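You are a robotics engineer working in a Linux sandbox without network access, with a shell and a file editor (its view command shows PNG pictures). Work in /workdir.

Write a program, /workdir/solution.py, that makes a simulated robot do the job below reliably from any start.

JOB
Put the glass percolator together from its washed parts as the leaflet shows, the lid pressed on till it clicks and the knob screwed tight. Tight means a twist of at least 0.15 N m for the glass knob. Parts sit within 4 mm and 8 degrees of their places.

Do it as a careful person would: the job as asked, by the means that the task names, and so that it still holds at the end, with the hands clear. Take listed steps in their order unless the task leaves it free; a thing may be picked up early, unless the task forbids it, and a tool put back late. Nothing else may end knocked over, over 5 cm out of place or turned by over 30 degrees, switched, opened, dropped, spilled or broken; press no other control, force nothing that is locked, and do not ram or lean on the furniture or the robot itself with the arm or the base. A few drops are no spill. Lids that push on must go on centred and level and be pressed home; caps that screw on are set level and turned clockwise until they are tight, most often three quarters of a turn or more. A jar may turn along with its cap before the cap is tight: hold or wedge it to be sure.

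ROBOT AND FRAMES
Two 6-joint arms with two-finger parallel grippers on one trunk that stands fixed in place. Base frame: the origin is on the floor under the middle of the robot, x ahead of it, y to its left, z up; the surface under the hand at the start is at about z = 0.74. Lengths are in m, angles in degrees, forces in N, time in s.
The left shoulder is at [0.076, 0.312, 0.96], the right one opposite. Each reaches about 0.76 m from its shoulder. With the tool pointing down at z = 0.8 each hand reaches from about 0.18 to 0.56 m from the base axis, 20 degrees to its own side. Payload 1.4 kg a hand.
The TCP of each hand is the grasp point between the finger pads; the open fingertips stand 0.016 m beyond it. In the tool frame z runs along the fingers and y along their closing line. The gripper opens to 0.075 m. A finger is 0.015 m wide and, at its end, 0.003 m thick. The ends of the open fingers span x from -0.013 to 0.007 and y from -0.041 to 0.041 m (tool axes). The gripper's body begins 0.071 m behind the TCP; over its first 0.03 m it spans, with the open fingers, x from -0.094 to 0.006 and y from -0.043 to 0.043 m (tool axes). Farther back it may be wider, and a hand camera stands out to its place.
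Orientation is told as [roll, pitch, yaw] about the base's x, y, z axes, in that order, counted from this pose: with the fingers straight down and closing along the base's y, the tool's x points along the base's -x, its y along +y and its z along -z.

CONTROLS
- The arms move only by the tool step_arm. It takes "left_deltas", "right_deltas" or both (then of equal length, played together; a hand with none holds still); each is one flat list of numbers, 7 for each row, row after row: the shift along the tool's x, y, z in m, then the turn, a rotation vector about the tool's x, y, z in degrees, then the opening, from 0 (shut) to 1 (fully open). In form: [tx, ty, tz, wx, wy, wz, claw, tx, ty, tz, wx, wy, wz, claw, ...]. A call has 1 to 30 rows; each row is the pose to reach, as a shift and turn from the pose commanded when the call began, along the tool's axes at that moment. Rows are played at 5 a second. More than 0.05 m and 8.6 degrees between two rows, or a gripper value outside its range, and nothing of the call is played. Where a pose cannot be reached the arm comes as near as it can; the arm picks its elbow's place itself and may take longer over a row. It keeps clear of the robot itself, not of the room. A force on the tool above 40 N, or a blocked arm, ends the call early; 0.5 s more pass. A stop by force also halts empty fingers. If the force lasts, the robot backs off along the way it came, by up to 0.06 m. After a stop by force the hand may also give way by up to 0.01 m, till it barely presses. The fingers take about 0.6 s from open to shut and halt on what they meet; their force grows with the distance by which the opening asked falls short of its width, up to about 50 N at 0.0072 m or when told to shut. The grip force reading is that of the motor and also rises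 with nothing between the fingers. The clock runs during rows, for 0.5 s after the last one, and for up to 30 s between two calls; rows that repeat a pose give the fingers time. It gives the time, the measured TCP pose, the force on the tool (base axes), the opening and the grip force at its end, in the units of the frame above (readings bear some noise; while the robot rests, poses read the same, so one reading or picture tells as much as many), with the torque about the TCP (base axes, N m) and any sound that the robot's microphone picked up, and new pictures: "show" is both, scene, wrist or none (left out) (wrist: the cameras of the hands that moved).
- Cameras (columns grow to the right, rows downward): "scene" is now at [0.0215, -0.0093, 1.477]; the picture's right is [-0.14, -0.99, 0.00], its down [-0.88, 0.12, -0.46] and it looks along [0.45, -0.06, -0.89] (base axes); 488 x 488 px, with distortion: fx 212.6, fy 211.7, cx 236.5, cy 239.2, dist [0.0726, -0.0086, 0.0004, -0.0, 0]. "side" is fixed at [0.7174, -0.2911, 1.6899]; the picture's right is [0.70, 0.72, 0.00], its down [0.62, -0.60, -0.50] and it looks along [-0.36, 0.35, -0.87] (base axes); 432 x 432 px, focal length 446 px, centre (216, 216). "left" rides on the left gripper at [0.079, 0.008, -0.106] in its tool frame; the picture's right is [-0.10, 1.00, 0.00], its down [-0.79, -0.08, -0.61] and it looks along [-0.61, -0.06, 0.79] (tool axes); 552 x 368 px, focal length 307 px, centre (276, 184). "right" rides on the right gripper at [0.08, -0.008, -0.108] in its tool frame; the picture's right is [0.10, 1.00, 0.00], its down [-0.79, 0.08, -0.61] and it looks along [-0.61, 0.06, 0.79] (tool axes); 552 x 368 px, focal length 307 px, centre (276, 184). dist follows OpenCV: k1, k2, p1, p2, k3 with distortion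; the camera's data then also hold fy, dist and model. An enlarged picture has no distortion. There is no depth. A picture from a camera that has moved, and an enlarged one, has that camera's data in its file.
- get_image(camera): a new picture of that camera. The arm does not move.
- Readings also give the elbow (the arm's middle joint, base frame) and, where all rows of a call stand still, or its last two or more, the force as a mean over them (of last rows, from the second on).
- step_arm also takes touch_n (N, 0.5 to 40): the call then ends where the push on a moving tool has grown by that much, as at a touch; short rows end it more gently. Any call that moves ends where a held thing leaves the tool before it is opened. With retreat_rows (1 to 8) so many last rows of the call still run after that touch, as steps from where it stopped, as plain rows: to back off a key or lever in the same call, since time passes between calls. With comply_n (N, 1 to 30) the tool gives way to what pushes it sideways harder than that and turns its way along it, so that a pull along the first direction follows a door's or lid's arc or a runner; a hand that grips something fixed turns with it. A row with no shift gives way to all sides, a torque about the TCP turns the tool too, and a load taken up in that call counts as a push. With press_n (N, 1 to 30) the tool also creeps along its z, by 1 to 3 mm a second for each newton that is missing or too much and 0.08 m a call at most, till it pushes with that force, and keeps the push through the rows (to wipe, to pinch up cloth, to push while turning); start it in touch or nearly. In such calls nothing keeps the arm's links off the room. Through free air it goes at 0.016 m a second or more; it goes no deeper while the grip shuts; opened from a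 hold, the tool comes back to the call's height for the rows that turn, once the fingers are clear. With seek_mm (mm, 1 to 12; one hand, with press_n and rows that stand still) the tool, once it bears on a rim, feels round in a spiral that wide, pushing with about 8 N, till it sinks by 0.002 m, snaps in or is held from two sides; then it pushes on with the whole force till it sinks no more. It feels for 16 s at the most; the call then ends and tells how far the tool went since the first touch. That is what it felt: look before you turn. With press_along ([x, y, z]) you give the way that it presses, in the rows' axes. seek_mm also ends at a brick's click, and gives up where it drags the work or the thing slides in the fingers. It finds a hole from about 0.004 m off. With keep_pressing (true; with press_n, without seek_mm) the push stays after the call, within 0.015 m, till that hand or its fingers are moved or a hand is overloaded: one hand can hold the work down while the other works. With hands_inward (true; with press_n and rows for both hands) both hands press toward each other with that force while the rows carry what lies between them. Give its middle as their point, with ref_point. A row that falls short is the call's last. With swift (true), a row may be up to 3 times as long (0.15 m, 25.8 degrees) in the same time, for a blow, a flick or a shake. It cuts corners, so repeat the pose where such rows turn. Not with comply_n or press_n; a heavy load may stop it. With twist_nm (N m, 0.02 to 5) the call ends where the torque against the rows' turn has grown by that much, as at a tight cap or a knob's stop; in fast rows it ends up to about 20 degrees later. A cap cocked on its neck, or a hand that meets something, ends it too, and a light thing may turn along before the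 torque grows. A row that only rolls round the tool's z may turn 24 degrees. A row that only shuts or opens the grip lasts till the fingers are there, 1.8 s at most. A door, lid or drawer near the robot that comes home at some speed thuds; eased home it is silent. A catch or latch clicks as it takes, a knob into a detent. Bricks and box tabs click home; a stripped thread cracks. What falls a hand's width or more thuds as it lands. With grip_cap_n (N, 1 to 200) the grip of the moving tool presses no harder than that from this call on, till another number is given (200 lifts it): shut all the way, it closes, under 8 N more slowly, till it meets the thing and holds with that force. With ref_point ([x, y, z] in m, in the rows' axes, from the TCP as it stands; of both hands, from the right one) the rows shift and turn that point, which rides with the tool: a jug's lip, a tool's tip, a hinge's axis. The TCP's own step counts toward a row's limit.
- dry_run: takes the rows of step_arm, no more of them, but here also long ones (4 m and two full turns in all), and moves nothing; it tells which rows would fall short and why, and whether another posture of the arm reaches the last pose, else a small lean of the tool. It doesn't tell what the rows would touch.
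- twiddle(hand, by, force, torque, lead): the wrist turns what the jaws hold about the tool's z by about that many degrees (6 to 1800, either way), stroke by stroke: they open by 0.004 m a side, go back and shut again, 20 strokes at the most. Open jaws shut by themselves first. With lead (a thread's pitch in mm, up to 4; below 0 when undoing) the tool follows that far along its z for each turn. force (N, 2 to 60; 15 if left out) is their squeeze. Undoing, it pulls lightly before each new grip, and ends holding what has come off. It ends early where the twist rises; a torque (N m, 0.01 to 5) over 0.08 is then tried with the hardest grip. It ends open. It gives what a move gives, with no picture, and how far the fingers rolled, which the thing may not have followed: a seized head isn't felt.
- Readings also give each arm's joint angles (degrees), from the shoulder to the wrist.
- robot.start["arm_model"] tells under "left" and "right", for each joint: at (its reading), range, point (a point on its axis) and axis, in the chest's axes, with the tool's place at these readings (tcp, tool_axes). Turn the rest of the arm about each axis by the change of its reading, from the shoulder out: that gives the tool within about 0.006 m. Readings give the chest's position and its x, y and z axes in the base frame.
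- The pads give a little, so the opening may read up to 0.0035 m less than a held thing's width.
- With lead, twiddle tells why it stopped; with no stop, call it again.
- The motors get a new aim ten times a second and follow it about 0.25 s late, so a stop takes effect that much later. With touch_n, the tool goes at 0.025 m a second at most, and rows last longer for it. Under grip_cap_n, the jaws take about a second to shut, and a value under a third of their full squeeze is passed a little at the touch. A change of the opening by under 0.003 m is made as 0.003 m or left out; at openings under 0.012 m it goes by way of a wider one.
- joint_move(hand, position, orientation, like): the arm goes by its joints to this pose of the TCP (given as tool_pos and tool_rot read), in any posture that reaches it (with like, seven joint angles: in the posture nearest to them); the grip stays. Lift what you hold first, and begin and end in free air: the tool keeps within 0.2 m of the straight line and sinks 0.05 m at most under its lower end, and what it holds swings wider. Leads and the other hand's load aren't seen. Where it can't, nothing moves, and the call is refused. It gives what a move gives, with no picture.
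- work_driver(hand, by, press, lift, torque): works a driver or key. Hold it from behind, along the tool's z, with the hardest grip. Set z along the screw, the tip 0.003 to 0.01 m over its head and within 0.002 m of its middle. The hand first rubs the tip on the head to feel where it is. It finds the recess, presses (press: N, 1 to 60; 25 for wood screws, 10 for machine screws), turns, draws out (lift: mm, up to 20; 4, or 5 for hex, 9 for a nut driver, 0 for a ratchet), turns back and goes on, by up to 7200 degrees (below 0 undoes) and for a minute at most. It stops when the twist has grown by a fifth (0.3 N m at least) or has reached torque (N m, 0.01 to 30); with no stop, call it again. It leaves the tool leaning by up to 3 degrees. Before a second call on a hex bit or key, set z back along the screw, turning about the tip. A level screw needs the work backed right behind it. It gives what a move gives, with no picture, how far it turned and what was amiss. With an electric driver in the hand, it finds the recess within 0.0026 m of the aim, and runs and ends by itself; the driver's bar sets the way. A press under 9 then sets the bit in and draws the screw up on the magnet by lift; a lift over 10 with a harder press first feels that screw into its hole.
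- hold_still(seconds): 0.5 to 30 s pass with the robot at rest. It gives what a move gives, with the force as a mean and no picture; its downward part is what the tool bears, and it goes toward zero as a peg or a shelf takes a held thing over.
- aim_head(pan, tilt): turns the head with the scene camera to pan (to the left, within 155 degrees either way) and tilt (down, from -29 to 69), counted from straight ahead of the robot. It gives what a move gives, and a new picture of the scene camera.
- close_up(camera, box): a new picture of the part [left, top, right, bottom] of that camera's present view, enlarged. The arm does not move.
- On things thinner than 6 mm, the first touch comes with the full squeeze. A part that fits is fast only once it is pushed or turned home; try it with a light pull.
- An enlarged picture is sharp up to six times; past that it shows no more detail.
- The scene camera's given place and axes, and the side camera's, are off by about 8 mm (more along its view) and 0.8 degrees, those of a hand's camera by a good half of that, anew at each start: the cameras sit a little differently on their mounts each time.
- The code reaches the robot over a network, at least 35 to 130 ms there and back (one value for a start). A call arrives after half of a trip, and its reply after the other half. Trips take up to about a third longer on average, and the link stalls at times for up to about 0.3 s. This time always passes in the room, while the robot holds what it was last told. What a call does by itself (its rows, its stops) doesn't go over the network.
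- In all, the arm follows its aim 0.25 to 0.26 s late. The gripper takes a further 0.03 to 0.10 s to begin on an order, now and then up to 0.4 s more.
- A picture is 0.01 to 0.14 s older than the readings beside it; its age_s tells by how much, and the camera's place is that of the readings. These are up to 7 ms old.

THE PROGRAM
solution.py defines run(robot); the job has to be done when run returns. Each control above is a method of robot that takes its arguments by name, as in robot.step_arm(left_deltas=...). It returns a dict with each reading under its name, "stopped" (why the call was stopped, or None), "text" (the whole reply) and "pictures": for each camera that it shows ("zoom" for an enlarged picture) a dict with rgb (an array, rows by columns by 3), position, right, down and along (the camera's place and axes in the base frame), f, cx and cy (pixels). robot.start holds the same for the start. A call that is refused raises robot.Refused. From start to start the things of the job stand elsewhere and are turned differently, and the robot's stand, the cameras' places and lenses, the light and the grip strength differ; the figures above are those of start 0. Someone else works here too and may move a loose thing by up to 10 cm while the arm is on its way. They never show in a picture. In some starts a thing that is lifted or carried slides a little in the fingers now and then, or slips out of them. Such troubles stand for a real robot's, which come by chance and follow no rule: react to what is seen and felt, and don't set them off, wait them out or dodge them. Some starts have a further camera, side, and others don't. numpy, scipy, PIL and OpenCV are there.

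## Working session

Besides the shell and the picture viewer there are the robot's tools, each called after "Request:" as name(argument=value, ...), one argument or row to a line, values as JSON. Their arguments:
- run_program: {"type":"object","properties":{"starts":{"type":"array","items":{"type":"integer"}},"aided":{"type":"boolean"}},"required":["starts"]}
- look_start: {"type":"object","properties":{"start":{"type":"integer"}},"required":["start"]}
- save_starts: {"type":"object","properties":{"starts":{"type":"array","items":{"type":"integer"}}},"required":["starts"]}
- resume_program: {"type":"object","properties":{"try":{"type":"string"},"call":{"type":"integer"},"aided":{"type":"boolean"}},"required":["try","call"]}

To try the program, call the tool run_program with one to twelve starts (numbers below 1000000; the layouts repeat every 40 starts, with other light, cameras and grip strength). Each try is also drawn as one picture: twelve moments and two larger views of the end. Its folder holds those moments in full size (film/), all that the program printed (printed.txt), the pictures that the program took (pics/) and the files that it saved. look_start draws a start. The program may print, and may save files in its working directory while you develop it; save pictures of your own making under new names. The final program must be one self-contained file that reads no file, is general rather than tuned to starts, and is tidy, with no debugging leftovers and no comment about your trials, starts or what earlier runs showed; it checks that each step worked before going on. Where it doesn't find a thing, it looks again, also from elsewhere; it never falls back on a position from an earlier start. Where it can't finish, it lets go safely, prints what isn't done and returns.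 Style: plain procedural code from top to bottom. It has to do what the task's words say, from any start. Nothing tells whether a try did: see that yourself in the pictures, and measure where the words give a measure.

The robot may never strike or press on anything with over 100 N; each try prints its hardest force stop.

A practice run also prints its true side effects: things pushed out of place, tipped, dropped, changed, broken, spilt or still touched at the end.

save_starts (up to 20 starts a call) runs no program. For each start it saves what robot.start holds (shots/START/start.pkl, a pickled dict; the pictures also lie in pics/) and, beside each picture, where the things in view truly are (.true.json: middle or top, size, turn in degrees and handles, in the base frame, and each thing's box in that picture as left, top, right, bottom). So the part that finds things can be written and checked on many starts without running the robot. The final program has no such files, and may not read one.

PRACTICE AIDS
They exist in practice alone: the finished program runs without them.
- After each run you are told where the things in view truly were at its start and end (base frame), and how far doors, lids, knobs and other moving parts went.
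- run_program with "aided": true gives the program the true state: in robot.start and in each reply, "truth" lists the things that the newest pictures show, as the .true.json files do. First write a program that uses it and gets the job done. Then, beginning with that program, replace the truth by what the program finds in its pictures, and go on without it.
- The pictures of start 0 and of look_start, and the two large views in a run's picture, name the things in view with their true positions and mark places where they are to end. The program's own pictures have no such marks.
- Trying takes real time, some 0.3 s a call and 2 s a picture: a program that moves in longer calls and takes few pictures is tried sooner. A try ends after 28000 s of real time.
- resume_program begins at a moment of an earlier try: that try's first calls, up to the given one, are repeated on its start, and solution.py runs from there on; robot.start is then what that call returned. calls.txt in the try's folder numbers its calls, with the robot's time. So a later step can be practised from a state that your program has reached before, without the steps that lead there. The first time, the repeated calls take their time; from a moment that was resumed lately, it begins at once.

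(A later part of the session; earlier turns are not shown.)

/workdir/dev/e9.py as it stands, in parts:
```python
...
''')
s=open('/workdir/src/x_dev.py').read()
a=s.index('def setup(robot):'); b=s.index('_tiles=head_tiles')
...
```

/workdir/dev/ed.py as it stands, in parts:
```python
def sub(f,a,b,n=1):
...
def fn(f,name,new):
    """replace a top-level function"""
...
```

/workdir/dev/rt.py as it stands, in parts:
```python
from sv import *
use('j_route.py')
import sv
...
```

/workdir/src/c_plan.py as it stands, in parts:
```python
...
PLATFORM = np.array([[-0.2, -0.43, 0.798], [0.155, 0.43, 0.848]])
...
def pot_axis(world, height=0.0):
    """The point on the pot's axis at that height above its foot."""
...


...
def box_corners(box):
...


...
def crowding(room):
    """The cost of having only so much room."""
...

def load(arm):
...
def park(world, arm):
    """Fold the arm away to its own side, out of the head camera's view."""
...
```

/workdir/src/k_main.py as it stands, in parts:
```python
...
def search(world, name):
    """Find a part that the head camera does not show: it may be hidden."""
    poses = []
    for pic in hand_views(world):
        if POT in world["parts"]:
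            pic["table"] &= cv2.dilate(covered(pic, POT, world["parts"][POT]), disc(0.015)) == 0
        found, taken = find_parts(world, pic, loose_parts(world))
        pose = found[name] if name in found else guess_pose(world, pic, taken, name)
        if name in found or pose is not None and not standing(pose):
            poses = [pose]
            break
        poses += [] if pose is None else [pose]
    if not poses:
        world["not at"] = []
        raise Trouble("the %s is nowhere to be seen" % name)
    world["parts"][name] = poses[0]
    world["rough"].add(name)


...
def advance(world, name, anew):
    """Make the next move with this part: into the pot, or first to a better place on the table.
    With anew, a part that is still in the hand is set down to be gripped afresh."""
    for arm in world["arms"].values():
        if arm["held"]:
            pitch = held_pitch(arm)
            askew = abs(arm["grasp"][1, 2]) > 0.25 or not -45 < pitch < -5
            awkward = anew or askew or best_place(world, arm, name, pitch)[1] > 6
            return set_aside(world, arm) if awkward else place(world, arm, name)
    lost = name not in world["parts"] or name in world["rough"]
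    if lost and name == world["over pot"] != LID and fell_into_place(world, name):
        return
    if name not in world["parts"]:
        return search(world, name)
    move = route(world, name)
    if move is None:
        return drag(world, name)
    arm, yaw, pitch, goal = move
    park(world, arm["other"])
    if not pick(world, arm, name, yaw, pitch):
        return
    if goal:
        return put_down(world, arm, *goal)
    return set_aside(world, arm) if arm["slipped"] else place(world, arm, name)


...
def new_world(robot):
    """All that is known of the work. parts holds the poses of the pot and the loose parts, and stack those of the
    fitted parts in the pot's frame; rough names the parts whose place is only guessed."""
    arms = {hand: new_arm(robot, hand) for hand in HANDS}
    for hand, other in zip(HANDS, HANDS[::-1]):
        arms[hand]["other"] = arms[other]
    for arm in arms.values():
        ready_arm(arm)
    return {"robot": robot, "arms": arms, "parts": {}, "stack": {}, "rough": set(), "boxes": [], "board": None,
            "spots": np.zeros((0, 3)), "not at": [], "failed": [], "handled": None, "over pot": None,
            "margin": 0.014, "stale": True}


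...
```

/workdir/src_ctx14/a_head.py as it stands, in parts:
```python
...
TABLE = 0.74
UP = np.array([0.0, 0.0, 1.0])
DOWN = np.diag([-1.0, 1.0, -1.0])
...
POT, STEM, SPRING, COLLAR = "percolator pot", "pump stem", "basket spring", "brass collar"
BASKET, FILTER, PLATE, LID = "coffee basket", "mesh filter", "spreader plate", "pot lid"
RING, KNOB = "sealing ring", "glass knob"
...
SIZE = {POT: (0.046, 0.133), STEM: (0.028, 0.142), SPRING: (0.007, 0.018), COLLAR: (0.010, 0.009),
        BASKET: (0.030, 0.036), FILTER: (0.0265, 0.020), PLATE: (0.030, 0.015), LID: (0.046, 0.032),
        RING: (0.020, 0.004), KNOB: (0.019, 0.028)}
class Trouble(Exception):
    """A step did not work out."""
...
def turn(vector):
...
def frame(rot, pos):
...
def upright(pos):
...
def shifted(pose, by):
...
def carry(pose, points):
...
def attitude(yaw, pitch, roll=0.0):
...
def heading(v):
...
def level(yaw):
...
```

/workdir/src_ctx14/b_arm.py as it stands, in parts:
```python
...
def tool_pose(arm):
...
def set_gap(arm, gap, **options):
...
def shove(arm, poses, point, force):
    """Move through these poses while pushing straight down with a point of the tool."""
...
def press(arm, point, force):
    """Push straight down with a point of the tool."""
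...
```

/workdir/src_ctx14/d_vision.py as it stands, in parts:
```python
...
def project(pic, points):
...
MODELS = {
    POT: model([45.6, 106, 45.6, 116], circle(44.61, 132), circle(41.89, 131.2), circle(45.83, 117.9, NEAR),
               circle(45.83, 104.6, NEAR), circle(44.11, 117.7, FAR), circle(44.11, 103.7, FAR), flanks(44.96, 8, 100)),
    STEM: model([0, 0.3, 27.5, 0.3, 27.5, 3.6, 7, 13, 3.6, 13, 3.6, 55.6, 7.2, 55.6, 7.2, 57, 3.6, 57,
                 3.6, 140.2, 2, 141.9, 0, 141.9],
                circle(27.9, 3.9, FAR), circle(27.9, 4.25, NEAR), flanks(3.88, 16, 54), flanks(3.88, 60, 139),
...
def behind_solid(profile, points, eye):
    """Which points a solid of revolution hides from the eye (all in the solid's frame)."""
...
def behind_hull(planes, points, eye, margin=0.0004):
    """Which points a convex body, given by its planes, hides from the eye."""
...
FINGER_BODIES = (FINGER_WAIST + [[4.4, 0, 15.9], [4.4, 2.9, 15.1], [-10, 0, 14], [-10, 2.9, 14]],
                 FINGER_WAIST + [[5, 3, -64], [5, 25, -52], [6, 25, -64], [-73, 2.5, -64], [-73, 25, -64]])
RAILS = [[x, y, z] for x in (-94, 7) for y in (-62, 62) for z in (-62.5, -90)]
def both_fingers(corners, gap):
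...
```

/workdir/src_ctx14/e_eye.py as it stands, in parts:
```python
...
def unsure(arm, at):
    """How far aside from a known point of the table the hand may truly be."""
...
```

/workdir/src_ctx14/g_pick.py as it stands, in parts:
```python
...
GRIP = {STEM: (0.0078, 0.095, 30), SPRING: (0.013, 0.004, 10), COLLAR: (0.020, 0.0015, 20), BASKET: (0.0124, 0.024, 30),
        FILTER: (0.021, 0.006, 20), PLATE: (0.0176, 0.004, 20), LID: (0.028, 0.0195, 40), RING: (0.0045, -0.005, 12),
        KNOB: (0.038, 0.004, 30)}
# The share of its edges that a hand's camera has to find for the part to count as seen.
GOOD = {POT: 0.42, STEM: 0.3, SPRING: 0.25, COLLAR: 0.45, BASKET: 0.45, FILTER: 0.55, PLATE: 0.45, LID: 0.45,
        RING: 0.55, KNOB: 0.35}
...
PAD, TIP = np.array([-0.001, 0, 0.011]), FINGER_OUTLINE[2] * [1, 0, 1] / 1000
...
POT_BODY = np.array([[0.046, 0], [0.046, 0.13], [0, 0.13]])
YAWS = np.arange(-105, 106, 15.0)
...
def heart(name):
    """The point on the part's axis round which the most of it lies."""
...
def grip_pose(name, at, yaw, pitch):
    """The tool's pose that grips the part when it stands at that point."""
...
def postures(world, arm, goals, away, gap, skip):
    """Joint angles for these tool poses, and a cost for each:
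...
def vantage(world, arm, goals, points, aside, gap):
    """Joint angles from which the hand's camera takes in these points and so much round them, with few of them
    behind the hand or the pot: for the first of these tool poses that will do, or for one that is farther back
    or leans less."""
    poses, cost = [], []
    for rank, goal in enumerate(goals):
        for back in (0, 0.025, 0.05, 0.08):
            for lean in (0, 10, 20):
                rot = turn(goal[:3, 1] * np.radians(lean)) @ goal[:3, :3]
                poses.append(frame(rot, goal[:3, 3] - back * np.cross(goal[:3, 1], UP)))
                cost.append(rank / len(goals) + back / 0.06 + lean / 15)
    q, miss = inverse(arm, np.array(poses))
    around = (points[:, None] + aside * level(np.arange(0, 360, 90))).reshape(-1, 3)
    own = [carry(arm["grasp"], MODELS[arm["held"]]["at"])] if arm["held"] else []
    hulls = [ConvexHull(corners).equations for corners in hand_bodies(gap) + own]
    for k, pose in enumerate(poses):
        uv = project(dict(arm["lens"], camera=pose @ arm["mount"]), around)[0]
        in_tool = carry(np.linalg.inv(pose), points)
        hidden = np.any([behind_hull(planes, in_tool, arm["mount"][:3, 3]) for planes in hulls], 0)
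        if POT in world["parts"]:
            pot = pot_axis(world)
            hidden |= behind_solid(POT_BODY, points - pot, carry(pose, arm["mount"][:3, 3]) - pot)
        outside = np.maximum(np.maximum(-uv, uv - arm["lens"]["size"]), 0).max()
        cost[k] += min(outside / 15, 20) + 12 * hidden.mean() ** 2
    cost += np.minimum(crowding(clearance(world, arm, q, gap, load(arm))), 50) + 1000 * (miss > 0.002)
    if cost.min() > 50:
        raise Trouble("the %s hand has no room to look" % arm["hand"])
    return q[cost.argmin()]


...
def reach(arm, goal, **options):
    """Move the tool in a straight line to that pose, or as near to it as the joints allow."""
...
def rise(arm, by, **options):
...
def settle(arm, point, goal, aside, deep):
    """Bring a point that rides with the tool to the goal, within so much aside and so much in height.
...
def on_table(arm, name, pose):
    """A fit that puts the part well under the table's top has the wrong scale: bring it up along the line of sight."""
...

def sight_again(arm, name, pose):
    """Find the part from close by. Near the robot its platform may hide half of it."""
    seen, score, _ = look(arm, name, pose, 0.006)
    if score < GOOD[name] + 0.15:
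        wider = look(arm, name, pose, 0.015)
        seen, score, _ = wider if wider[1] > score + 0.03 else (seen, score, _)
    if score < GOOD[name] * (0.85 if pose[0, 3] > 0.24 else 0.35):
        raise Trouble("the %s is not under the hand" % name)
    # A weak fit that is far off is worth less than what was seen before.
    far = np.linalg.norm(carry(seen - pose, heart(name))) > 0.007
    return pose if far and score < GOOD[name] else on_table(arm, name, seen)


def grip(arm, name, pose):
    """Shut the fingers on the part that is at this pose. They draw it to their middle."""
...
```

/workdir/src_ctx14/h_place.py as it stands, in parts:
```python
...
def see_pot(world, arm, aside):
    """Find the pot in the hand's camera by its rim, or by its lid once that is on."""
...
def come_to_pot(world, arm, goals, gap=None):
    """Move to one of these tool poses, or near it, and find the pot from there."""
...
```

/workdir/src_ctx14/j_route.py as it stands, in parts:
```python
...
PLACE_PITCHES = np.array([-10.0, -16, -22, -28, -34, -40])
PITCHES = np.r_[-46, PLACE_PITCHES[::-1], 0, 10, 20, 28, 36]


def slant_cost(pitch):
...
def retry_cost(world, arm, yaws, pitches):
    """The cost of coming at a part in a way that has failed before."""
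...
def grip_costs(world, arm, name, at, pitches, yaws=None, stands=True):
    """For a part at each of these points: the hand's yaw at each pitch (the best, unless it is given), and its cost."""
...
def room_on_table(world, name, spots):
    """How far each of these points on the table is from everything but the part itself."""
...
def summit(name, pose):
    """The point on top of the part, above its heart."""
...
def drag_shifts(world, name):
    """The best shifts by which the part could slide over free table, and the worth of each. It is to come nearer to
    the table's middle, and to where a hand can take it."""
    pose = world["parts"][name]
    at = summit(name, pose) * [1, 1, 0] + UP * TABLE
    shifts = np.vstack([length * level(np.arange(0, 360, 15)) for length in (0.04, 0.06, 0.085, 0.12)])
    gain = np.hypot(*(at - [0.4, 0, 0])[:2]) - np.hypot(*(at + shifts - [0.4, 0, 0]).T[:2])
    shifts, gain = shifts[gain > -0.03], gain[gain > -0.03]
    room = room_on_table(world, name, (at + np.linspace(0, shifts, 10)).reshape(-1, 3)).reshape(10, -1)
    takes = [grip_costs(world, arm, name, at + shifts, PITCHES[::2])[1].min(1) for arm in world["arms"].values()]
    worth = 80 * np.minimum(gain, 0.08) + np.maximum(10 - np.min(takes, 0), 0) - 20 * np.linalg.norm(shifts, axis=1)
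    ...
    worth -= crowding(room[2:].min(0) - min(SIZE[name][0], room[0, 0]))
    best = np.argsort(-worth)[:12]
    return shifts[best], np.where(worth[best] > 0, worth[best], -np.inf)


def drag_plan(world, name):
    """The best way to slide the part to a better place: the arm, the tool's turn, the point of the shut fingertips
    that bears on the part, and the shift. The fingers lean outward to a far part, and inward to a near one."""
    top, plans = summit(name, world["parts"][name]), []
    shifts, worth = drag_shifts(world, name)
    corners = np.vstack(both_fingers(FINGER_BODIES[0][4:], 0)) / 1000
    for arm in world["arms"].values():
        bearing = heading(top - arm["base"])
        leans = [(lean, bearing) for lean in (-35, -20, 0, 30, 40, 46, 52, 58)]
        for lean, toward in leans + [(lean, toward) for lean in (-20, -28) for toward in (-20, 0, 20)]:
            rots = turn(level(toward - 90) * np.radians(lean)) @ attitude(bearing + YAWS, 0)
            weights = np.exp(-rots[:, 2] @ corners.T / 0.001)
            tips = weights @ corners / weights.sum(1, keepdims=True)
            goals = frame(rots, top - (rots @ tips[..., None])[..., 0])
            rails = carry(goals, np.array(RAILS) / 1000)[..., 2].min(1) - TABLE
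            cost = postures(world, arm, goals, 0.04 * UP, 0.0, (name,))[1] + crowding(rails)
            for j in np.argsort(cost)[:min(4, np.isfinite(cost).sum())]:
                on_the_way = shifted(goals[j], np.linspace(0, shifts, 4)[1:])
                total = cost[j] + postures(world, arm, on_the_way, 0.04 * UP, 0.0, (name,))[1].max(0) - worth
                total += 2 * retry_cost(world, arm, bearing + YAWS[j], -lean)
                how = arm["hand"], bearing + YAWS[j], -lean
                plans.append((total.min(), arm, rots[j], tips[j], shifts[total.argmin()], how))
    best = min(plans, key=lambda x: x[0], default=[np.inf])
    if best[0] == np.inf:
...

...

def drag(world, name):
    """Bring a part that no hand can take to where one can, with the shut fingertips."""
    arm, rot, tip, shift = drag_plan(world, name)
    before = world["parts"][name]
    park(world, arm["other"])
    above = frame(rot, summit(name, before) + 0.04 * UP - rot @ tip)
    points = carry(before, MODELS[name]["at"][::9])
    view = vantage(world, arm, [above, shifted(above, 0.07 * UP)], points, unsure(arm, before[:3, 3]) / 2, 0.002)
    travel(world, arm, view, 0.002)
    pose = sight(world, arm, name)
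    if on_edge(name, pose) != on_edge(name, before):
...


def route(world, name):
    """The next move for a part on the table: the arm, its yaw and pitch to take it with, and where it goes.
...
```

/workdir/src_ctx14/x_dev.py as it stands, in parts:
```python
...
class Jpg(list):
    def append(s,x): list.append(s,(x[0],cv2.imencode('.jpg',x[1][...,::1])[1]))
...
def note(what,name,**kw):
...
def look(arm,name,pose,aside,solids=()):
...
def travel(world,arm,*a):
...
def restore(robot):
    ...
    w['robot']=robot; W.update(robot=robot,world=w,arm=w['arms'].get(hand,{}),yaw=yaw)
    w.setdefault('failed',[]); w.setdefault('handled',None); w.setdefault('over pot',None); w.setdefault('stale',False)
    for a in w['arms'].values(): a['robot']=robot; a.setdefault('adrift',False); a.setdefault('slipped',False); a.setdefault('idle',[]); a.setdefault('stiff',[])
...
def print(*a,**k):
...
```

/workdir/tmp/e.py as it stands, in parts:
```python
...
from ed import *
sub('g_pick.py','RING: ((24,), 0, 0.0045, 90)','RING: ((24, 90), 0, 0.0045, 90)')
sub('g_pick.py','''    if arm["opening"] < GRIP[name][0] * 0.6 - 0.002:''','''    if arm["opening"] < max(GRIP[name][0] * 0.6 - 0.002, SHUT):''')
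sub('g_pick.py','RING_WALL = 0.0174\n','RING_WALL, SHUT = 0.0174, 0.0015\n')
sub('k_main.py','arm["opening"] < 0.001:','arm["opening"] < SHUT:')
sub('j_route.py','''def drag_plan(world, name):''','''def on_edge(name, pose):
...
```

```bash
cd /workdir; cat > dev/t17.py <<'E'
from t5 import *
w=pickle.load(open('/workdir/runs/074_start32/state_104.pkl','rb'))[0]; w['margin']=0.014
pot=frame(attitude(91,0)@DOWN.T,np.array([0.318,-0.048,0.74])); at=np.array([0.185,-0.021,TABLE]); w['parts'][COLLAR]=upright(at)
for L in (0.03,0.04):
  for a in range(-75,76,15):
    w['parts'][POT]=shifted(pot,L*level(a)); o='%.3f %4d room %3.0f'%(L,a,1000*(room_on_table(w,POT,pot_axis(w)[None])[0]-0.046))
    for arm in w['arms'].values():
        y,c=grip_costs(w,arm,COLLAR,at[None],PITCHES); k=c[0].argmin(); o+=' | %s yaw %4.0f pitch %3.0f cost %.1f'%(arm['hand'][0],y[0,k],PITCHES[k],c[0,k])
    try: w['failed']=[]; drag_plan(w,COLLAR); o+=' DRAG %s'%{k:np.round(v*1.0,2).tolist() for k,v in rt.LAST.items()}
    except Trouble: pass
    w['failed']=[]
    print(o,flush=True)
E
cd dev; python3 t17.py; sed -n 254,327p ../src/f_survey.py; sed -n 84,123p ../src/d_vision.py
```

```text
0.030  -75 room   0 | l yaw -174 pitch -46 cost inf | r yaw  -39 pitch -46 cost inf DRAG {'drag': 0.82, 'left': 0.0, 'how': [5.84, 20.0], 'shift': [0.04, 0.07, 0.0]}
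0.030  -60 room   0 | l yaw -174 pitch -46 cost inf | r yaw  -39 pitch -46 cost inf DRAG {'drag': -0.58, 'left': 0.0, 'how': [5.84, 20.0], 'shift': [0.04, 0.07, 0.0]}
0.030  -45 room   0 | l yaw -174 pitch -46 cost inf | r yaw  -39 pitch -46 cost inf DRAG {'drag': -1.0, 'left': 0.0, 'how': [5.84, 20.0], 'shift': [0.04, 0.07, 0.0]}
0.030  -30 room   0 | l yaw -174 pitch -46 cost inf | r yaw  -39 pitch -46 cost inf DRAG {'drag': -1.0, 'left': 0.0, 'how': [5.84, 20.0], 'shift': [0.04, 0.07, 0.0]}
0.030  -15 room   0 | l yaw -174 pitch -46 cost inf | r yaw  -39 pitch -46 cost inf DRAG {'drag': -1.15, 'left': 0.0, 'how': [5.84, 0.0], 'shift': [0.04, 0.07, 0.0]}
0.030    0 room   0 | l yaw -174 pitch -46 cost inf | r yaw  -39 pitch -46 cost inf DRAG {'drag': -1.17, 'left': 0.0, 'how': [5.84, 0.0], 'shift': [0.04, 0.07, 0.0]}
0.030   15 room   0 | l yaw -174 pitch -46 cost inf | r yaw  -39 pitch -46 cost inf
0.030   30 room   0 | l yaw -174 pitch -46 cost inf | r yaw  -39 pitch -46 cost inf
0.030   45 room   0 | l yaw -174 pitch -46 cost inf | r yaw  -39 pitch -46 cost inf
0.030   60 room   0 | l yaw -174 pitch -46 cost inf | r yaw  -39 pitch -46 cost inf
0.030   75 room   0 | l yaw -174 pitch -46 cost inf | r yaw  -39 pitch -46 cost inf
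0.040  -75 room   0 | l yaw -174 pitch -46 cost inf | r yaw  -39 pitch -46 cost inf DRAG {'drag': -1.0, 'left': 0.0, 'how': [5.84, 20.0], 'shift': [0.04, 0.07, 0.0]}
0.040  -60 room   0 | l yaw -174 pitch -46 cost inf | r yaw  -39 pitch -46 cost inf DRAG {'drag': -0.16, 'left': 0.0, 'how': [5.84, 20.0], 'shift': [0.06, 0.06, 0.0]}
0.040  -45 room   0 | l yaw -174 pitch -46 cost inf | r yaw  -39 pitch -46 cost inf DRAG {'drag': -1.37, 'left': 0.0, 'how': [5.84, 20.0], 'shift': [0.06, 0.06, 0.0]}
0.040  -30 room   0 | l yaw -174 pitch -46 cost inf | r yaw  -39 pitch -46 cost inf DRAG {'drag': -1.35, 'left': 0.0, 'how': [5.84, 0.0], 'shift': [0.05, 0.03, 0.0]}
0.040  -15 room   0 | l yaw -174 pitch -46 cost inf | r yaw  -39 pitch -46 cost inf DRAG {'drag': -1.98, 'left': 0.0, 'how': [-9.16, 0.0], 'shift': [0.06, 0.06, 0.0]}
0.040    0 room   0 | l yaw -174 pitch -46 cost inf | r yaw  -39 pitch -46 cost inf DRAG {'drag': 0.33, 'left': 0.0, 'how': [5.84, 0.0], 'shift': [0.06, 0.06, 0.0]}
0.040   15 room   0 | l yaw -174 pitch -46 cost inf | r yaw  -39 pitch -46 cost inf DRAG {'drag': 1.19, 'left': 0.0, 'how': [5.84, 0.0], 'shift': [0.06, 0.06, 0.0]}
0.040   30 room   0 | l yaw -174 pitch -46 cost inf | r yaw  -39 pitch -46 cost inf
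0.040   45 room   0 | l yaw -174 pitch -46 cost inf | r yaw  -39 pitch -46 cost inf
0.040   60 room   0 | l yaw -174 pitch -46 cost inf | r yaw  -39 pitch -46 cost inf DRAG {'drag': 3.27, 'left': 0.0, 'how': [5.84, 0.0], 'shift': [0.02, -0.08, 0.0]}
0.040   75 room   0 | l yaw -174 pitch -46 cost inf | r yaw  -39 pitch -46 cost inf
def guess_pose(world, pic, taken, name):
    """The likeliest pose for a part whose edges have not been made out upright, or None."""
    if name == SPRING:
        uv = spring_pixels(pic, taken)
    elif name == RING:
        uv = ring_pixels(pic, taken)
    else:
        uv = island_pixels(world, pic, taken, name)
    spots = onto_plane(pic, np.reshape(uv, (-1, 2)), TABLE + (0.012 if name == RING else min(SIZE[name][1] / 2, 0.018)))
    spots = [np.r_[at[:2], rests_on(world, name, at)] for at in spots if at[0] < 0.76]
    fallen = fallen_stem(pic, spots[:4]) if name == STEM else None
    return next((upright(at) for at in spots if misses(world, name, at) == 0), None) if fallen is None else fallen


def misses(world, name, at):
    """How often a hand has looked for the part there in vain."""
    return sum(part == name and np.hypot(*(at - spot)[:2]) < 0.02 for part, spot in world["not at"])


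# The share of its edges that the head camera has to find for the part to count as seen.
SEEN = {POT: 0.35, STEM: 0.36, COLLAR: 0.52, BASKET: 0.5, FILTER: 0.55, PLATE: 0.5, LID: 0.37, RING: 0.5, KNOB: 0.3}


def find_parts(world, pic, names):
    """Give each of these parts the best place in the picture that no surer part has taken.
    Also gives how much of each pixel is accounted for by them."""
    places = [(score / SEEN[name], name, upright(at)) for name in names if name != SPRING
              for score, at in candidates(world, pic, name) if misses(world, name, at) < 2]
    found, taken = {}, np.zeros(pic["free"].shape, np.float32)
    for sureness, name, pose in sorted(places, key=lambda x: -x[0] - 10 * (x[1] == POT and x[0] > 1.3)):
        if sureness < 1 or name in found:
            continue
        pose = with_handle(pic, pose[:3, 3]) if name == POT else pose
        own = covered(pic, name, pose)
        apart = all(np.hypot(*(pose - there)[:2, 3]) > max(SIZE[name][0], SIZE[other][0])
                    for other, there in found.items())
        if apart and taken[own > 0].mean() < 0.7:
            found[name], taken = pose, np.maximum(taken, own)
            for part, there in world["stack"].items() if name == POT else ():
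                taken = np.maximum(taken, covered(pic, part, pose @ there))
    return found, taken


def loose_parts(world):
    """The pot, and the parts that are neither in it nor in a hand."""
    held = [arm["held"] for arm in world["arms"].values()]
    return [name for name in SIZE if name not in world["stack"] and name not in held]


def map_table(world, pic):
    """Note where everything is. A part whose edges are not made out is thought to be where it was last seen,
    if that place is hidden, or else at the likeliest odd spot."""
    around = 0.02 * level(np.arange(0, 360, 30))
    hidden = {name: pose for name, pose in world["parts"].items()
              if name not in world["rough"] and value_at(pic["bare"], pic, pose[:3, 3] + around).mean() < 0.4}
    world["boxes"] = standing_things(pic)
    world["board"] = find_board(pic)
    world["parts"], taken = find_parts(world, pic, loose_parts(world))
    world["table"], world["rough"] = pic["table"], set()
    for name in sorted(set(loose_parts(world)) - set(world["parts"]), key=list(SIZE).index):
        pose = hidden[name] if name in hidden else guess_pose(world, pic, taken, name)
        if pose is not None:
            world["parts"][name] = pose
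            world["rough"].add(name)
            taken = np.maximum(taken, covered(pic, name, pose))
    grid = np.array([[x, y, TABLE] for x in np.arange(0.25, 0.6, 0.03) for y in np.arange(-0.48, 0.5, 0.03)])
    world["spots"] = grid[value_at(cv2.erode(pic["table"].astype(np.uint8), disc(0.05)), pic, grid) > 0]


def survey(world):
    """Fold the arms away and find everything on the table."""
    for arm in world["arms"].values():
        park(world, arm)
    map_table(world, from_above(head_tiles(world["robot"])))
def model(profile, *edges):
    """Edges, and the profile (r, z, r, z, ...) of a solid of revolution just inside them that hides what is behind."""
    e = np.vstack(edges)
    return {"at": e[:, :3] / 1000, "along": e[:, 3:6], "bulge": e[:, 6] / 1000, "half": e[:, 7],
            "profile": np.reshape(profile, (-1, 2)) / 1000}


MODELS = {
    POT: model([45.6, 106, 45.6, 116], circle(44.61, 132), circle(41.89, 131.2), circle(45.83, 117.9, NEAR),
               circle(45.83, 104.6, NEAR), circle(44.11, 117.7, FAR), circle(44.11, 103.7, FAR), flanks(44.96, 8, 100)),
    STEM: model([0, 0.3, 27.5, 0.3, 27.5, 3.6, 7, 13, 3.6, 13, 3.6, 55.6, 7.2, 55.6, 7.2, 57, 3.6, 57,
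                 3.6, 140.2, 2, 141.9, 0, 141.9],
                circle(27.9, 3.9, FAR), circle(27.9, 4.25, NEAR), flanks(3.88, 16, 54), flanks(3.88, 60, 139),
                circle(3.88, 140.45), circle(2.19, 142.1), circle(7.52, 57.3), circle(27.7, 0.2, UNDER)),
    SPRING: model([], coil(5.82, [0, 0.72, 5.3, 6.02], [0.8, 0.85, 17.35, 17.4], 0.63)),
    COLLAR: model([4.8, 0.3, 9.3, 0.3, 9.3, 8.6, 5.6, 8.6, 4.8, 0.3],
                  circle(8.86, 8.11, FAR, 1.02), circle(8.86, 1.02, NEAR, 1.02), flanks(9.88, 1, 8),
                  circle(5.43, 9.1, NEAR), circle(4.58, 7.98, FAR), circle(9.9, 8.4, NEAR),
                  circle(9.6, 0.25, UNDER), circle(5, 0.1, UNDER)),
    BASKET: model([5, 0.3, 29, 0.3, 29.5, 2, 29.5, 35.6, 28.2, 35.6, 28.2, 2, 5.9, 2, 5.9, 35.5, 5, 35.5, 5, 0.3],
                  circle(29.93, 35.9), circle(27.86, 35.9), circle(28.55, 1.38, NEAR, 1.38), flanks(29.93, 2, 34),
                  circle(6.18, 35.85), circle(4.52, 35.85), flanks(6.18, 10, 34),
                  circle(29.5, 0.25, UNDER), circle(4.52, 0, UNDER)),
    FILTER: model([7.5, 0.3, 26, 0.3, 26, 1.2, 10, 1.2, 10, 18.6, 7.5, 18.6, 7.5, 0.3],
                  circle(26.4, 1.57, FAR), circle(26.4, 1.39, NEAR), circle(9.65, 18.6, FAR, 0.71),
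                  flanks(10.36, 3, 19), circle(7.03, 19.72, NEAR), circle(7.1, 19.52, FAR), circle(10.36, 1.84, NEAR),
                  circle(26.4, 0, UNDER), circle(7.05, 0, UNDER)),
    PLATE: model([5, 0.3, 29, 0.3, 29, 1.5, 8.4, 1.5, 8.4, 13.5, 7.5, 14.5, 5, 14.5, 5, 0.3],
                 circle(29.47, 1.83), circle(6.87, 13.5, FAR, 1.96), flanks(8.83, 3, 14), circle(4.55, 14.9),
                 circle(8.17, 15, NEAR), circle(8.83, 1.83, NEAR), circle(29.47, 0, UNDER), circle(4.55, 0, UNDER)),
    LID: model([40, 0.3, 40, 7.3, 45.5, 7.3, 45.5, 9.6, 19, 17.9, 13.7, 17.9, 13.7, 31.5, 12.2, 31.5, 12.2, 15],
               circle(45.86, 9.87), circle(45.86, 7.02, NEAR), circle(14, 31.86), circle(11.85, 31.86),
               flanks(14, 20, 31), circle(14, 18.17, NEAR)),
    RING: model([16.1, 0.6, 19.4, 0.6, 19.4, 2.7, 16.1, 2.7, 16.1, 0.6], circle(19.05, 2.49, FAR, 0.85),
                circle(19.05, 0.85, NEAR, 0.85), circle(16.36, 2.54, NEAR, -0.8), circle(16.36, 0.8, FAR, -0.8)),
    KNOB: model([0, 0.3, 18.6, 0.3, 18.6, 17.4, 16.8, 22.7, 10, 27.6, 0, 27.6],
                circle(19.02, 17.62), circle(17.07, 22.98), circle(9.97, 28.03),
                circle(18.72, 0.3, NEAR, 0.3), flanks(19.02, 1, 17), circle(18.8, 0, UNDER), circle(15.4, 0, UNDER)),
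}
```

```bash
cd /workdir/dev; python3 - <<'E'
from ed import *
fn('j_route.py','drag_plan','''def drag_plan(world, name):
    """The best way to slide the part to a better place: its cost, the arm, its yaw and pitch, the tool's turn, the
    point of the shut fingertips that bears on the part, and the shift. The fingers lean outward to a far part,
    and toward the robot to a near one."""
    top, plans = summit(name, world["parts"][name]), []
    shifts, worth = drag_shifts(world, name)
    corners = np.vstack(both_fingers(FINGER_BODIES[0][4:], 0)) / 1000
    for arm in world["arms"].values():
        bearing = heading(top - arm["base"])
        for lean in (-20, -10, 0, 30, 40, 46, 52, 58):
            rots = turn(level(bearing * (lean > 0) - 90) * np.radians(lean)) @ attitude(bearing + YAWS, 0)
            weights = np.exp(-rots[:, 2] @ corners.T / 0.001)
            tips = weights @ corners / weights.sum(1, keepdims=True)
            goals = frame(rots, top - (rots @ tips[..., None])[..., 0])
            rails = carry(goals, np.array(RAILS) / 1000)[..., 2].min(1) - TABLE
            cost = postures(world, arm, goals, 0.04 * UP, 0.0, (name,))[1] + crowding(rails)
            for j in np.argsort(cost)[:min(4, np.isfinite(cost).sum())]:
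                on_the_way = shifted(goals[j], np.linspace(0, shifts, 4)[1:])
                total = cost[j] + postures(world, arm, on_the_way, 0.04 * UP, 0.0, (name,))[1].max(0) - worth
                total += 2 * retry_cost(world, arm, bearing + YAWS[j], -lean)
                plans.append((total.min(), arm, bearing + YAWS[j], -lean, rots[j], tips[j], shifts[total.argmin()]))
    return min(plans, key=lambda x: x[0], default=[np.inf])
''')
sub('j_route.py','''def drag(world, name):
    """Bring a part that no hand can take to where one can, with the shut fingertips."""
    arm, rot, tip, shift = drag_plan(world, name)
    before = world["parts"][name]
    park(world, arm["other"])
    above = frame(rot, summit(name, before) + 0.04 * UP - rot @ tip)
    points = carry(before, MODELS[name]["at"][::9])
    view = vantage(world, arm, [above, shifted(above, 0.07 * UP)], points, unsure(arm, before[:3, 3]) / 2, 0.002)
    travel(world, arm, view, 0.002)
''','''def rim_grips(world, way):
    """The ways to slide the pot toward that yaw, held by the hind side of its rim: the cost, the arm and its pose."""
    side = way + 180 - heading(world["parts"][POT][:3, 0])
    rest = dict(world, parts={name: pose for name, pose in world["parts"].items() if name != POT})
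    room = room_on_table(rest, POT, pot_axis(world)[None] + POT_SLIDE * level(way))[0] - SIZE[POT][0]
    # The handle and the spout are no places to grip.
    for arm in world["arms"].values() if abs(level(side)[0]) < 0.8 else ():
        for yaw in (way + 90, way - 90):
            for pitch in (-10, -22):
                goal = grip_pose(POT, pot_axis(world) - POT_WALL * level(way), yaw, pitch)
                ends = shifted(goal, np.outer([0, POT_SLIDE], level(way)))
                yield postures(world, arm, ends, 0.05 * UP, RIM_GAP, (POT,))[1].max() + crowding(room), arm, goal


def slide_plan(world, name):
    """The best way to slide the pot away from a part that it keeps the hands from: its cost, the arm, its pose
    on the pot's rim, and the shift. The pot is slid once at most, and only while it is open."""
    plans, apart = [], pot_axis(world) - world["parts"][name][:3, 3]
    free = LID not in world["stack"] and not world["pot slid"] and np.linalg.norm(apart) < 0.17
    for way in heading(apart) + np.arange(-60, 61, 20) if free else ():
        cost, arm, goal = min(rim_grips(world, way), key=lambda x: x[0], default=[np.inf] * 3)
        if cost < np.inf:
            shift = POT_SLIDE * level(way)
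            after = dict(world, parts={**world["parts"], POT: shifted(world["parts"][POT], shift)})
            plans.append((cost + drag_plan(after, name)[0], arm, goal, shift))
    return min(plans, key=lambda x: x[0], default=[np.inf])


def slide_pot(world, arm, goal, shift):
    """Grip the pot by its rim and slide it over the table."""
    park(world, arm["other"])
    goal = shifted(goal, -pot_axis(world))
    come_to_pot(world, arm, [shifted(goal, pot_axis(world, 0.05))], RIM_GAP)
    for height in (0.05, 0.02):
        reach(arm, shifted(goal, pot_axis(world, height)), pace=0.5)
    see_pot(world, arm, 0.006)
    settle(arm, PAD, carry(goal, PAD) + pot_axis(world, 0.02), 0.001, 0.004)
    reach(arm, shifted(goal, pot_axis(world)), pace=0.3, free=False)
    settle(arm, PAD, carry(goal, PAD) + pot_axis(world), 0.0015, 0.002)
    set_gap(arm, 0, grip_cap_n=GRIP[POT][2])
    start, world["pot slid"] = tool_pose(arm), True
    note("rim", POT)
    shove(arm, shifted(start, np.linspace(0 * UP, shift, 12)[1:]), PAD, 3)
    press(arm, PAD, 0)
    world["parts"][POT] = shifted(world["parts"][POT], (carry(tool_pose(arm), PAD) - carry(start, PAD)) * [1, 1, 0])
    note("slid", POT)
    set_gap(arm, RIM_GAP)
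    rise(arm, 0.05, pace=0.5)
    see_pot(world, arm, 0.008)


def make_room(world, name):
    """Where not even the fingertips get at a part, it may be the pot that is in their way."""
    cost, *plan = slide_plan(world, name)
    if cost == np.inf:
        if name in world["rough"]:
            world["not at"].append((name, world["parts"][name][:3, 3]))
        raise Trouble("no hand can take the %s where it is" % name)
    note("route", POT, slide=cost, left=plan[0]["hand"] == "left", shift=plan[2] * 1000)
    slide_pot(world, *plan)


def drag(world, name, arm, yaw, pitch, rot, tip, shift):
    """Bring a part that no hand can take to where one can, with the shut fingertips."""
    note("route", name, drag=1, left=arm["hand"] == "left", yaw=yaw, pitch=pitch, shift=shift)
    world["failed"].append((arm["hand"], yaw, pitch))
    before = world["parts"][name]
    park(world, arm["other"])
    above = frame(rot, summit(name, before) + 0.04 * UP - rot @ tip)
    points = carry(before, MODELS[name]["at"][::9])
    goals = [above, shifted(above, 0.07 * UP), shifted(above, [0.04, 0, 0.13])]
    travel(world, arm, vantage(world, arm, goals, points, unsure(arm, before[:3, 3]) / 2, 0.002), 0.002)
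''')
sub('j_route.py','''PITCHES = np.r_[-46, PLACE_PITCHES[::-1], 0, 10, 20, 28, 36]
''','''PITCHES = np.r_[-46, PLACE_PITCHES[::-1], 0, 10, 20, 28, 36]
POT_SLIDE, POT_WALL, RIM_GAP = 0.038, 0.0432, 0.014
''')
sub('g_pick.py','''        KNOB: (0.038, 0.004, 30)}''','''        KNOB: (0.038, 0.004, 30), POT: (0.0027, 0.121, 30)}''')
sub('g_pick.py','''    behind the hand or the pot: for the first of these tool poses that will do, or for one that is farther back
    or leans less."""''','''    behind the hand, the pot or the robot's platform: for the first of these tool poses that will do, or for one
    that is farther back or leans less."""''')
sub('g_pick.py','''        if POT in world["parts"]:
            pot = pot_axis(world)
            hidden |= behind_solid(POT_BODY, points - pot, carry(pose, arm["mount"][:3, 3]) - pot)
''','''        eye = carry(pose, arm["mount"][:3, 3])
        hidden |= behind_hull(platform, points, eye)
        if POT in world["parts"]:
            hidden |= behind_solid(POT_BODY, points - pot_axis(world), eye - pot_axis(world))
''')
sub('g_pick.py','''    for k, pose in enumerate(poses):
        uv = project(''','''    platform = ConvexHull(box_corners(PLATFORM)).equations
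    for k, pose in enumerate(poses):
        uv = project(''')
fn('g_pick.py','sight_again','''def sight_again(arm, name, pose):
    """Find the part from close by. Near the robot its platform may hide it."""
    seen, score, _ = look(arm, name, pose, 0.006)
    if score < GOOD[name] + 0.15:
        wider = look(arm, name, pose, 0.015)
        seen, score, _ = wider if wider[1] > score + 0.03 else (seen, score, _)
    if score < 0.85 * GOOD[name] and pose[0, 3] > 0.24:
        raise Trouble("the %s is not under the hand" % name)
    # A weak fit that is far off is worth less than what was seen before.
    far = np.linalg.norm(carry(seen - pose, heart(name))) > 0.007
    return pose if score < GOOD[name] * (1 if far else 0.35) else on_table(arm, name, seen)
''')
sub('k_main.py','''    if move is None:
        return drag(world, name)
''','''    if move is None:
        cost, *plan = drag_plan(world, name)
        return drag(world, name, *plan) if cost < np.inf else make_room(world, name)
''')
sub('k_main.py','''"margin": 0.014, "stale": True}''','''"pot slid": False, "margin": 0.014, "stale": True}''')
sub('x_dev.py',"w.setdefault('failed',[]);","w.setdefault('pot slid',False); w['margin']=min(w['margin'],0.014); w.setdefault('failed',[]);")
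E
sed -n 17,34p ../src/x_dev.py
cat > t17.py <<'E'
from t5 import *
w=pickle.load(open('/workdir/runs/074_start32/state_104.pkl','rb'))[0]; w['margin']=0.014; w['pot slid']=False
for at in ([0.185,-0.021],[0.179,-0.02],[0.174,-0.015],[0.19,-0.03]):
    w['parts'][COLLAR]=upright(np.r_[at,TABLE]); t=time.time()
    print(at,route(w,COLLAR) is None,drag_plan(w,COLLAR)[0],end=' '); p=slide_plan(w,COLLAR); print(p[0],end=' ')
    if p[0]<np.inf:
        after=dict(w,parts={**w['parts'],POT:shifted(w['parts'][POT],p[3])}); d=drag_plan(after,COLLAR); print(p[1]['hand'],p[3],heading(p[2][:3,1])-90,d[0],d[1]['hand'],d[2],d[3],d[6],end=' ')
    print('%.0fs'%(time.time()-t))
E
python3 t17.py
```

```text
def tpose(n):
    t=TR[n]; c=np.array(t['centre']); c[2]=t['foot_top_z'][0]
    if n==POT: c-=0.0118*level(t['yaw'])
    return frame(turn(UP*np.radians(t['yaw'])),c)
def note(what,name,**kw):
    s=' '.join('%s=%s'%(k,np.round(1.0*v,2)) for k,v in kw.items())
    if what not in('line','route','stroke') and (what!='twist' or kw['extra']>0.06 or kw['by']<13):
        arm=W['arm']; r=truth(arm['hand']); PICS.append((what+' '+name,r['pictures'][arm['hand']]['rgb']))
        if name in TR:
            t=TR[name]; s+=' true-pot %s z %.0f tilt %s'%(1000*(tpose(name)-tpose(POT))[:2,3],1000*(t['foot_top_z'][0]-TABLE),t['tilt'])
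        if arm['held']:
            h=tool_pose(arm)@arm['grasp']; s+=' | bel %s'%(1000*(h-W['world']['parts'][POT])[:3,3])
        s+=' F %s'%arm['force'].round(0)
        if name==KNOB and KNOB in TR: s+=' yaws %s'%[TR[n]['yaw'] for n in (KNOB,LID,POT)]
        if what=='twist': PICS.pop()
    elif what=='twist': return
    log(' ',W['robot'].n,what,name.split()[1],s)
def overlay(m,pose,pic):
[0.185, -0.021] True inf inf 23s
[0.179, -0.02] True inf 2.368962056787378 right [ 0.03 -0.02 -0.  ] 59.612036406783545 2.233548229588166 right 6.949805371868692 0 [0.06 0.1  0.  ] 26s
[0.174, -0.015] True inf inf 22s
[0.19, -0.03] True inf 5.370977695588748 right [ 0.03 -0.02 -0.  ] 63.16982333269331 5.201341732221165 right 19.264520736052162 0 [0.06 0.1  0.  ] 27s
```

```bash
cd /workdir/dev; cat > t17.py <<'E'
from t5 import *
w=pickle.load(open('/workdir/runs/074_start32/state_104.pkl','rb'))[0]; w['margin']=0.014; w['pot slid']=False
print(pot_axis(w),[carry(a['drift'],np.array([0.19,-0.02,0.82]))-[0.19,-0.02,0.82] for a in w['arms'].values()])
at=np.array([0.185,-0.021]); w['parts'][COLLAR]=upright(np.r_[at,TABLE]); top=summit(COLLAR,w['parts'][COLLAR])
corners = np.vstack(both_fingers(FINGER_BODIES[0][4:], 0)) / 1000
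for way in (-60,-40,-20,0,20):
    after=dict(w,parts={**w['parts'],POT:shifted(w['parts'][POT],0.038*level(way))}); d=drag_plan(after,COLLAR)
    print(way,'rim',min([g[0] for g in rim_grips(w,way)],default=None),'drag',d[0],d[2:4])
    for arm in w['arms'].values():
        G=np.array([(l,t,y) for l in range(0,36,5) for t in range(0,360,30) for y in range(-60,61,5)],float)
        rots=turn(level(G[:,1]-90)*np.radians(G[:,:1]))@attitude(G[:,2],0)
        weights = np.exp(-rots[:, 2] @ corners.T / 0.001); tips = weights @ corners / weights.sum(1, keepdims=True)
        goals = frame(rots, top - (rots @ tips[..., None])[..., 0])
        cost=postures(after,arm,goals,0.04*UP,0.0,(COLLAR,))[1]
        print('   ',arm['hand'],[(G[k].astype(int).tolist(),round(cost[k],1)) for k in np.argsort(cost)[:4]])
E
python3 t17.py
```

```text
[ 0.32 -0.05  0.74] [array([ 0.01, -0.  , -0.  ]), array([ 0.  ,  0.  , -0.01])]
-60 rim None drag inf (np.float64(5.841482383565236), 20)
    left [([5, 240, 0], np.float64(8.1)), ([5, 120, 0], np.float64(8.2)), ([0, 60, 0], np.float64(8.6)), ([0, 30, 0], np.float64(8.6))]
    right [([5, 210, 0], np.float64(3.2)), ([10, 240, 0], np.float64(3.4)), ([5, 240, 0], np.float64(3.4)), ([5, 180, 0], np.float64(3.6))]
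-40 rim 0.05041005498127808 drag 2.381374355683519 (np.float64(5.841482383565236), 0)
    left [([5, 240, 0], np.float64(8.1)), ([5, 120, 0], np.float64(8.2)), ([0, 60, 0], np.float64(8.6)), ([0, 30, 0], np.float64(8.6))]
    right [([5, 150, 0], np.float64(3.2)), ([5, 210, 0], np.float64(3.2)), ([10, 120, 0], np.float64(3.3)), ([10, 240, 0], np.float64(3.4))]
-20 rim 0.2355858192419462 drag inf (np.float64(5.841482383565236), 10)
    left [([5, 240, 0], np.float64(8.1)), ([5, 120, 0], np.float64(8.2)), ([0, 60, 0], np.float64(8.6)), ([0, 30, 0], np.float64(8.6))]
    right [([5, 150, 0], np.float64(3.2)), ([5, 210, 0], np.float64(3.2)), ([10, 120, 0], np.float64(3.3)), ([10, 240, 0], np.float64(3.4))]
0 rim 0.3407861213213079 drag inf (np.float64(5.841482383565236), 10)
    left [([5, 240, 0], np.float64(8.1)), ([5, 120, 0], np.float64(8.2)), ([0, 60, 0], np.float64(8.6)), ([0, 30, 0], np.float64(8.6))]
    right [([5, 150, 0], np.float64(3.2)), ([5, 210, 0], np.float64(3.2)), ([10, 120, 0], np.float64(3.3)), ([10, 240, 0], np.float64(3.4))]
20 rim 0.14634527792158708 drag inf (np.float64(5.841482383565236), 10)
    left [([5, 240, 0], np.float64(8.1)), ([5, 120, 0], np.float64(8.2)), ([0, 60, 0], np.float64(8.6)), ([0, 30, 0], np.float64(8.6))]
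    right [([5, 150, 0], np.float64(3.2)), ([5, 210, 0], np.float64(3.2)), ([10, 120, 0], np.float64(3.3)), ([10, 240, 0], np.float64(3.4))]
```

```bash
cd /workdir/dev; python3 - <<'E'
from ed import *
fn('j_route.py','drag_plan','''def drag_plan(world, name):
    """The best way to slide the part to a better place: its cost, the arm, its yaw and pitch, the tool's turn, the
    point of the shut fingertips that bears on the part, and the shift. The fingers lean outward to a far part,
    and toward the robot to a near one."""
    top, holds = summit(name, world["parts"][name]), []
    corners = np.vstack(both_fingers(FINGER_BODIES[0][4:], 0)) / 1000
    for arm in world["arms"].values():
        bearing = heading(top - arm["base"])
        for lean in (-20, -10, 0, 30, 40, 46, 52, 58):
            yaws = np.r_[bearing + YAWS, 0]
            rots = turn(level(bearing * (lean > 0) - 90) * np.radians(lean)) @ attitude(yaws, 0)
            weights = np.exp(-rots[:, 2] @ corners.T / 0.001)
            tips = weights @ corners / weights.sum(1, keepdims=True)
            goals = frame(rots, top - (rots @ tips[..., None])[..., 0])
            rails = carry(goals, np.array(RAILS) / 1000)[..., 2].min(1) - TABLE
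            cost = postures(world, arm, goals, 0.04 * UP, 0.0, (name,))[1] + crowding(rails)
            cost += 2 * retry_cost(world, arm, yaws, -lean)
            holds += [(cost[j], arm, yaws[j], -lean, goals[j], tips[j])
                      for j in np.argsort(cost)[:min(4, np.isfinite(cost).sum())]]
    plans = []
    shifts, worth = drag_shifts(world, name) if holds else (None, None)
    for cost, arm, yaw, pitch, goal, tip in sorted(holds, key=lambda x: x[0])[:16]:
        on_the_way = shifted(goal, np.linspace(0, shifts, 4)[1:])
        total = cost + postures(world, arm, on_the_way, 0.04 * UP, 0.0, (name,))[1].max(0) - worth
        plans.append((total.min(), arm, yaw, pitch, goal[:3, :3], tip, shifts[total.argmin()]))
    return min(plans, key=lambda x: x[0], default=[np.inf])
''')
sub('j_route.py','best = np.argsort(-worth)[:12]','best = np.argsort(-worth)[:36]')
sub('j_route.py','abs(level(side)[0]) < 0.8','abs(level(side)[0]) < 0.88')
E
cat > t17.py <<'E'
from t5 import *
w=pickle.load(open('/workdir/runs/074_start32/state_104.pkl','rb'))[0]; w['margin']=0.014; w['pot slid']=False
for at in ([0.185,-0.021],[0.179,-0.02],[0.174,-0.015],[0.19,-0.03]):
    w['parts'][COLLAR]=upright(np.r_[at,TABLE]); t=time.time()
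    print(at,route(w,COLLAR) is None,drag_plan(w,COLLAR)[0],end=' '); p=slide_plan(w,COLLAR); print(p[0],end=' ')
    if p[0]<np.inf:
        after=dict(w,parts={**w['parts'],POT:shifted(w['parts'][POT],p[3])}); d=drag_plan(after,COLLAR); print(p[1]['hand'],p[3],heading(p[2][:3,1])-90,d[0],d[1]['hand'],d[2],d[3],d[6],end=' ')
        after['parts'][COLLAR]=shifted(after['parts'][COLLAR],d[6]); mv=route(after,COLLAR); print(mv and (mv[0]['hand'],mv[1],mv[2],rt.LAST['cost']),end=' ')
    print('%.0fs'%(time.time()-t))
for run,st,n in (('072_start130',567,KNOB),('072_start130',257,FILTER)):
    w=pickle.load(open('/workdir/runs/%s/state_%d.pkl'%(run,st),'rb'))[0]; 
    if n==FILTER: w['parts'][n][0,3]+=0.03
    d=drag_plan(w,n); print(n,d[0],d[1]['hand'],d[2],d[3],d[6])
E
python3 t17.py
```

```text
[0.185, -0.021] True inf -0.7900076318078919 right [ 0.04 -0.01 -0.  ] 79.56965302489905 -1.1186496410767681 right 0.0 10 [0.03 0.12 0.  ] ('left', np.float64(22.272820280270864), np.float64(20.0), np.float64(5.2623471173809335)) 33s
[0.179, -0.02] True inf 0.6110406365398724 right [ 0.03 -0.02 -0.  ] 59.612036406783545 0.4756268093406604 right 0.0 0 [0.06 0.1  0.  ] ('right', np.float64(64.98524224209787), np.float64(0.0), np.float64(3.6518735007129757)) 33s
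[0.174, -0.015] True inf 3.8013741961963103 right [ 0.03 -0.02 -0.  ] 58.02252445276366 3.6812244514548773 right 0.0 0 [0.04 0.07 0.  ] ('left', np.float64(32.962596287371234), np.float64(28.0), np.float64(5.896165892610904)) 32s
[0.19, -0.03] True inf -1.4315768964217737 right [ 0.04 -0.   -0.  ] 83.16982333269331 -1.7954562451510832 right 0.0 10 [0.03 0.12 0.  ] ('left', np.float64(36.95823927779145), np.float64(20.0), np.float64(5.313067302905881)) 34s
glass knob -14.621763225954288 left -9.863697316142531 -52 [-0.08 -0.02  0.  ]
mesh filter -13.929423597813019 left 13.856720144996057 -52 [-0.09  0.    0.  ]
```

```bash
cd /workdir; echo "RESUME=('074_start32',104); UPTO=3; MOST_TROUBLES=4" > src/y_t.py; dev/b.sh x_dev.py y_t.py
```

```text
(no output)
```

Request:
resume_program(
  try="074_start32",
  call=104,
  aided=true,
)

```text
start 32: the program ran to its end; ended at 412 s after 124 calls; force stops 0; side effects: none; picture: runs/078_start32/film.png
truly, at the start (base frame, m): percolator pot middle [0.318, -0.036, 0.806], turned 91.0 degrees; pump stem middle [0.404, 0.142, 0.811], turned -138.0 degrees; basket spring middle [0.385, 0.317, 0.749], turned -78.0 degrees; coffee basket middle [0.473, -0.031, 0.758], turned -11.0 degrees; mesh filter middle [0.44, -0.142, 0.75], turned 137.0 degrees; spreader plate middle [0.45, 0.315, 0.748], turned -82.0 degrees; sealing ring middle [0.241, 0.261, 0.762], turned -124.0 degrees; pot lid middle [0.29, -0.277, 0.756], turned -125.0 degrees; glass knob middle [0.635, -0.191, 0.754], turned -36.0 degrees; draining board middle [0.269, 0.302, 0.75], turned -124.0 degrees
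truly, at the end (base frame, m): percolator pot middle [0.359, -0.053, 0.806], turned 97.0 degrees; pump stem middle [0.361, -0.064, 0.815], turned -175.0 degrees; basket spring middle [0.361, -0.065, 0.811], turned -143.0 degrees; coffee basket middle [0.473, -0.031, 0.758], turned -11.0 degrees; mesh filter middle [0.436, -0.141, 0.75], turned 137.0 degrees; spreader plate middle [0.45, 0.315, 0.748], turned -82.0 degrees; sealing ring middle [0.241, 0.261, 0.762], turned -124.0 degrees; pot lid middle [0.29, -0.277, 0.756], turned -125.0 degrees; glass knob middle [0.635, -0.191, 0.754], turned -36.0 degrees; draining board middle [0.269, 0.302, 0.75], turned -124.0 degrees
brass collar: the right arm stopped: out of reach
brass collar: the right arm stopped: out of reach
brass collar: no hand can take the brass collar where it is
brass collar: the brass collar is not in the fingers
giving up: the brass collar could not be fitted
not done: brass collar, coffee basket, mesh filter, spreader plate, pot lid, sealing ring, glass knob
END 188s [('stem', 4, 0), ('spring', 62, 0), ('collar', 0, 0), ('basket', 0, 0), ('filter', 0, 0), ('plate', 0, 0), ('lid', 0, 0), ('ring', 20, 0), ('knob', 0, 0)]
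```

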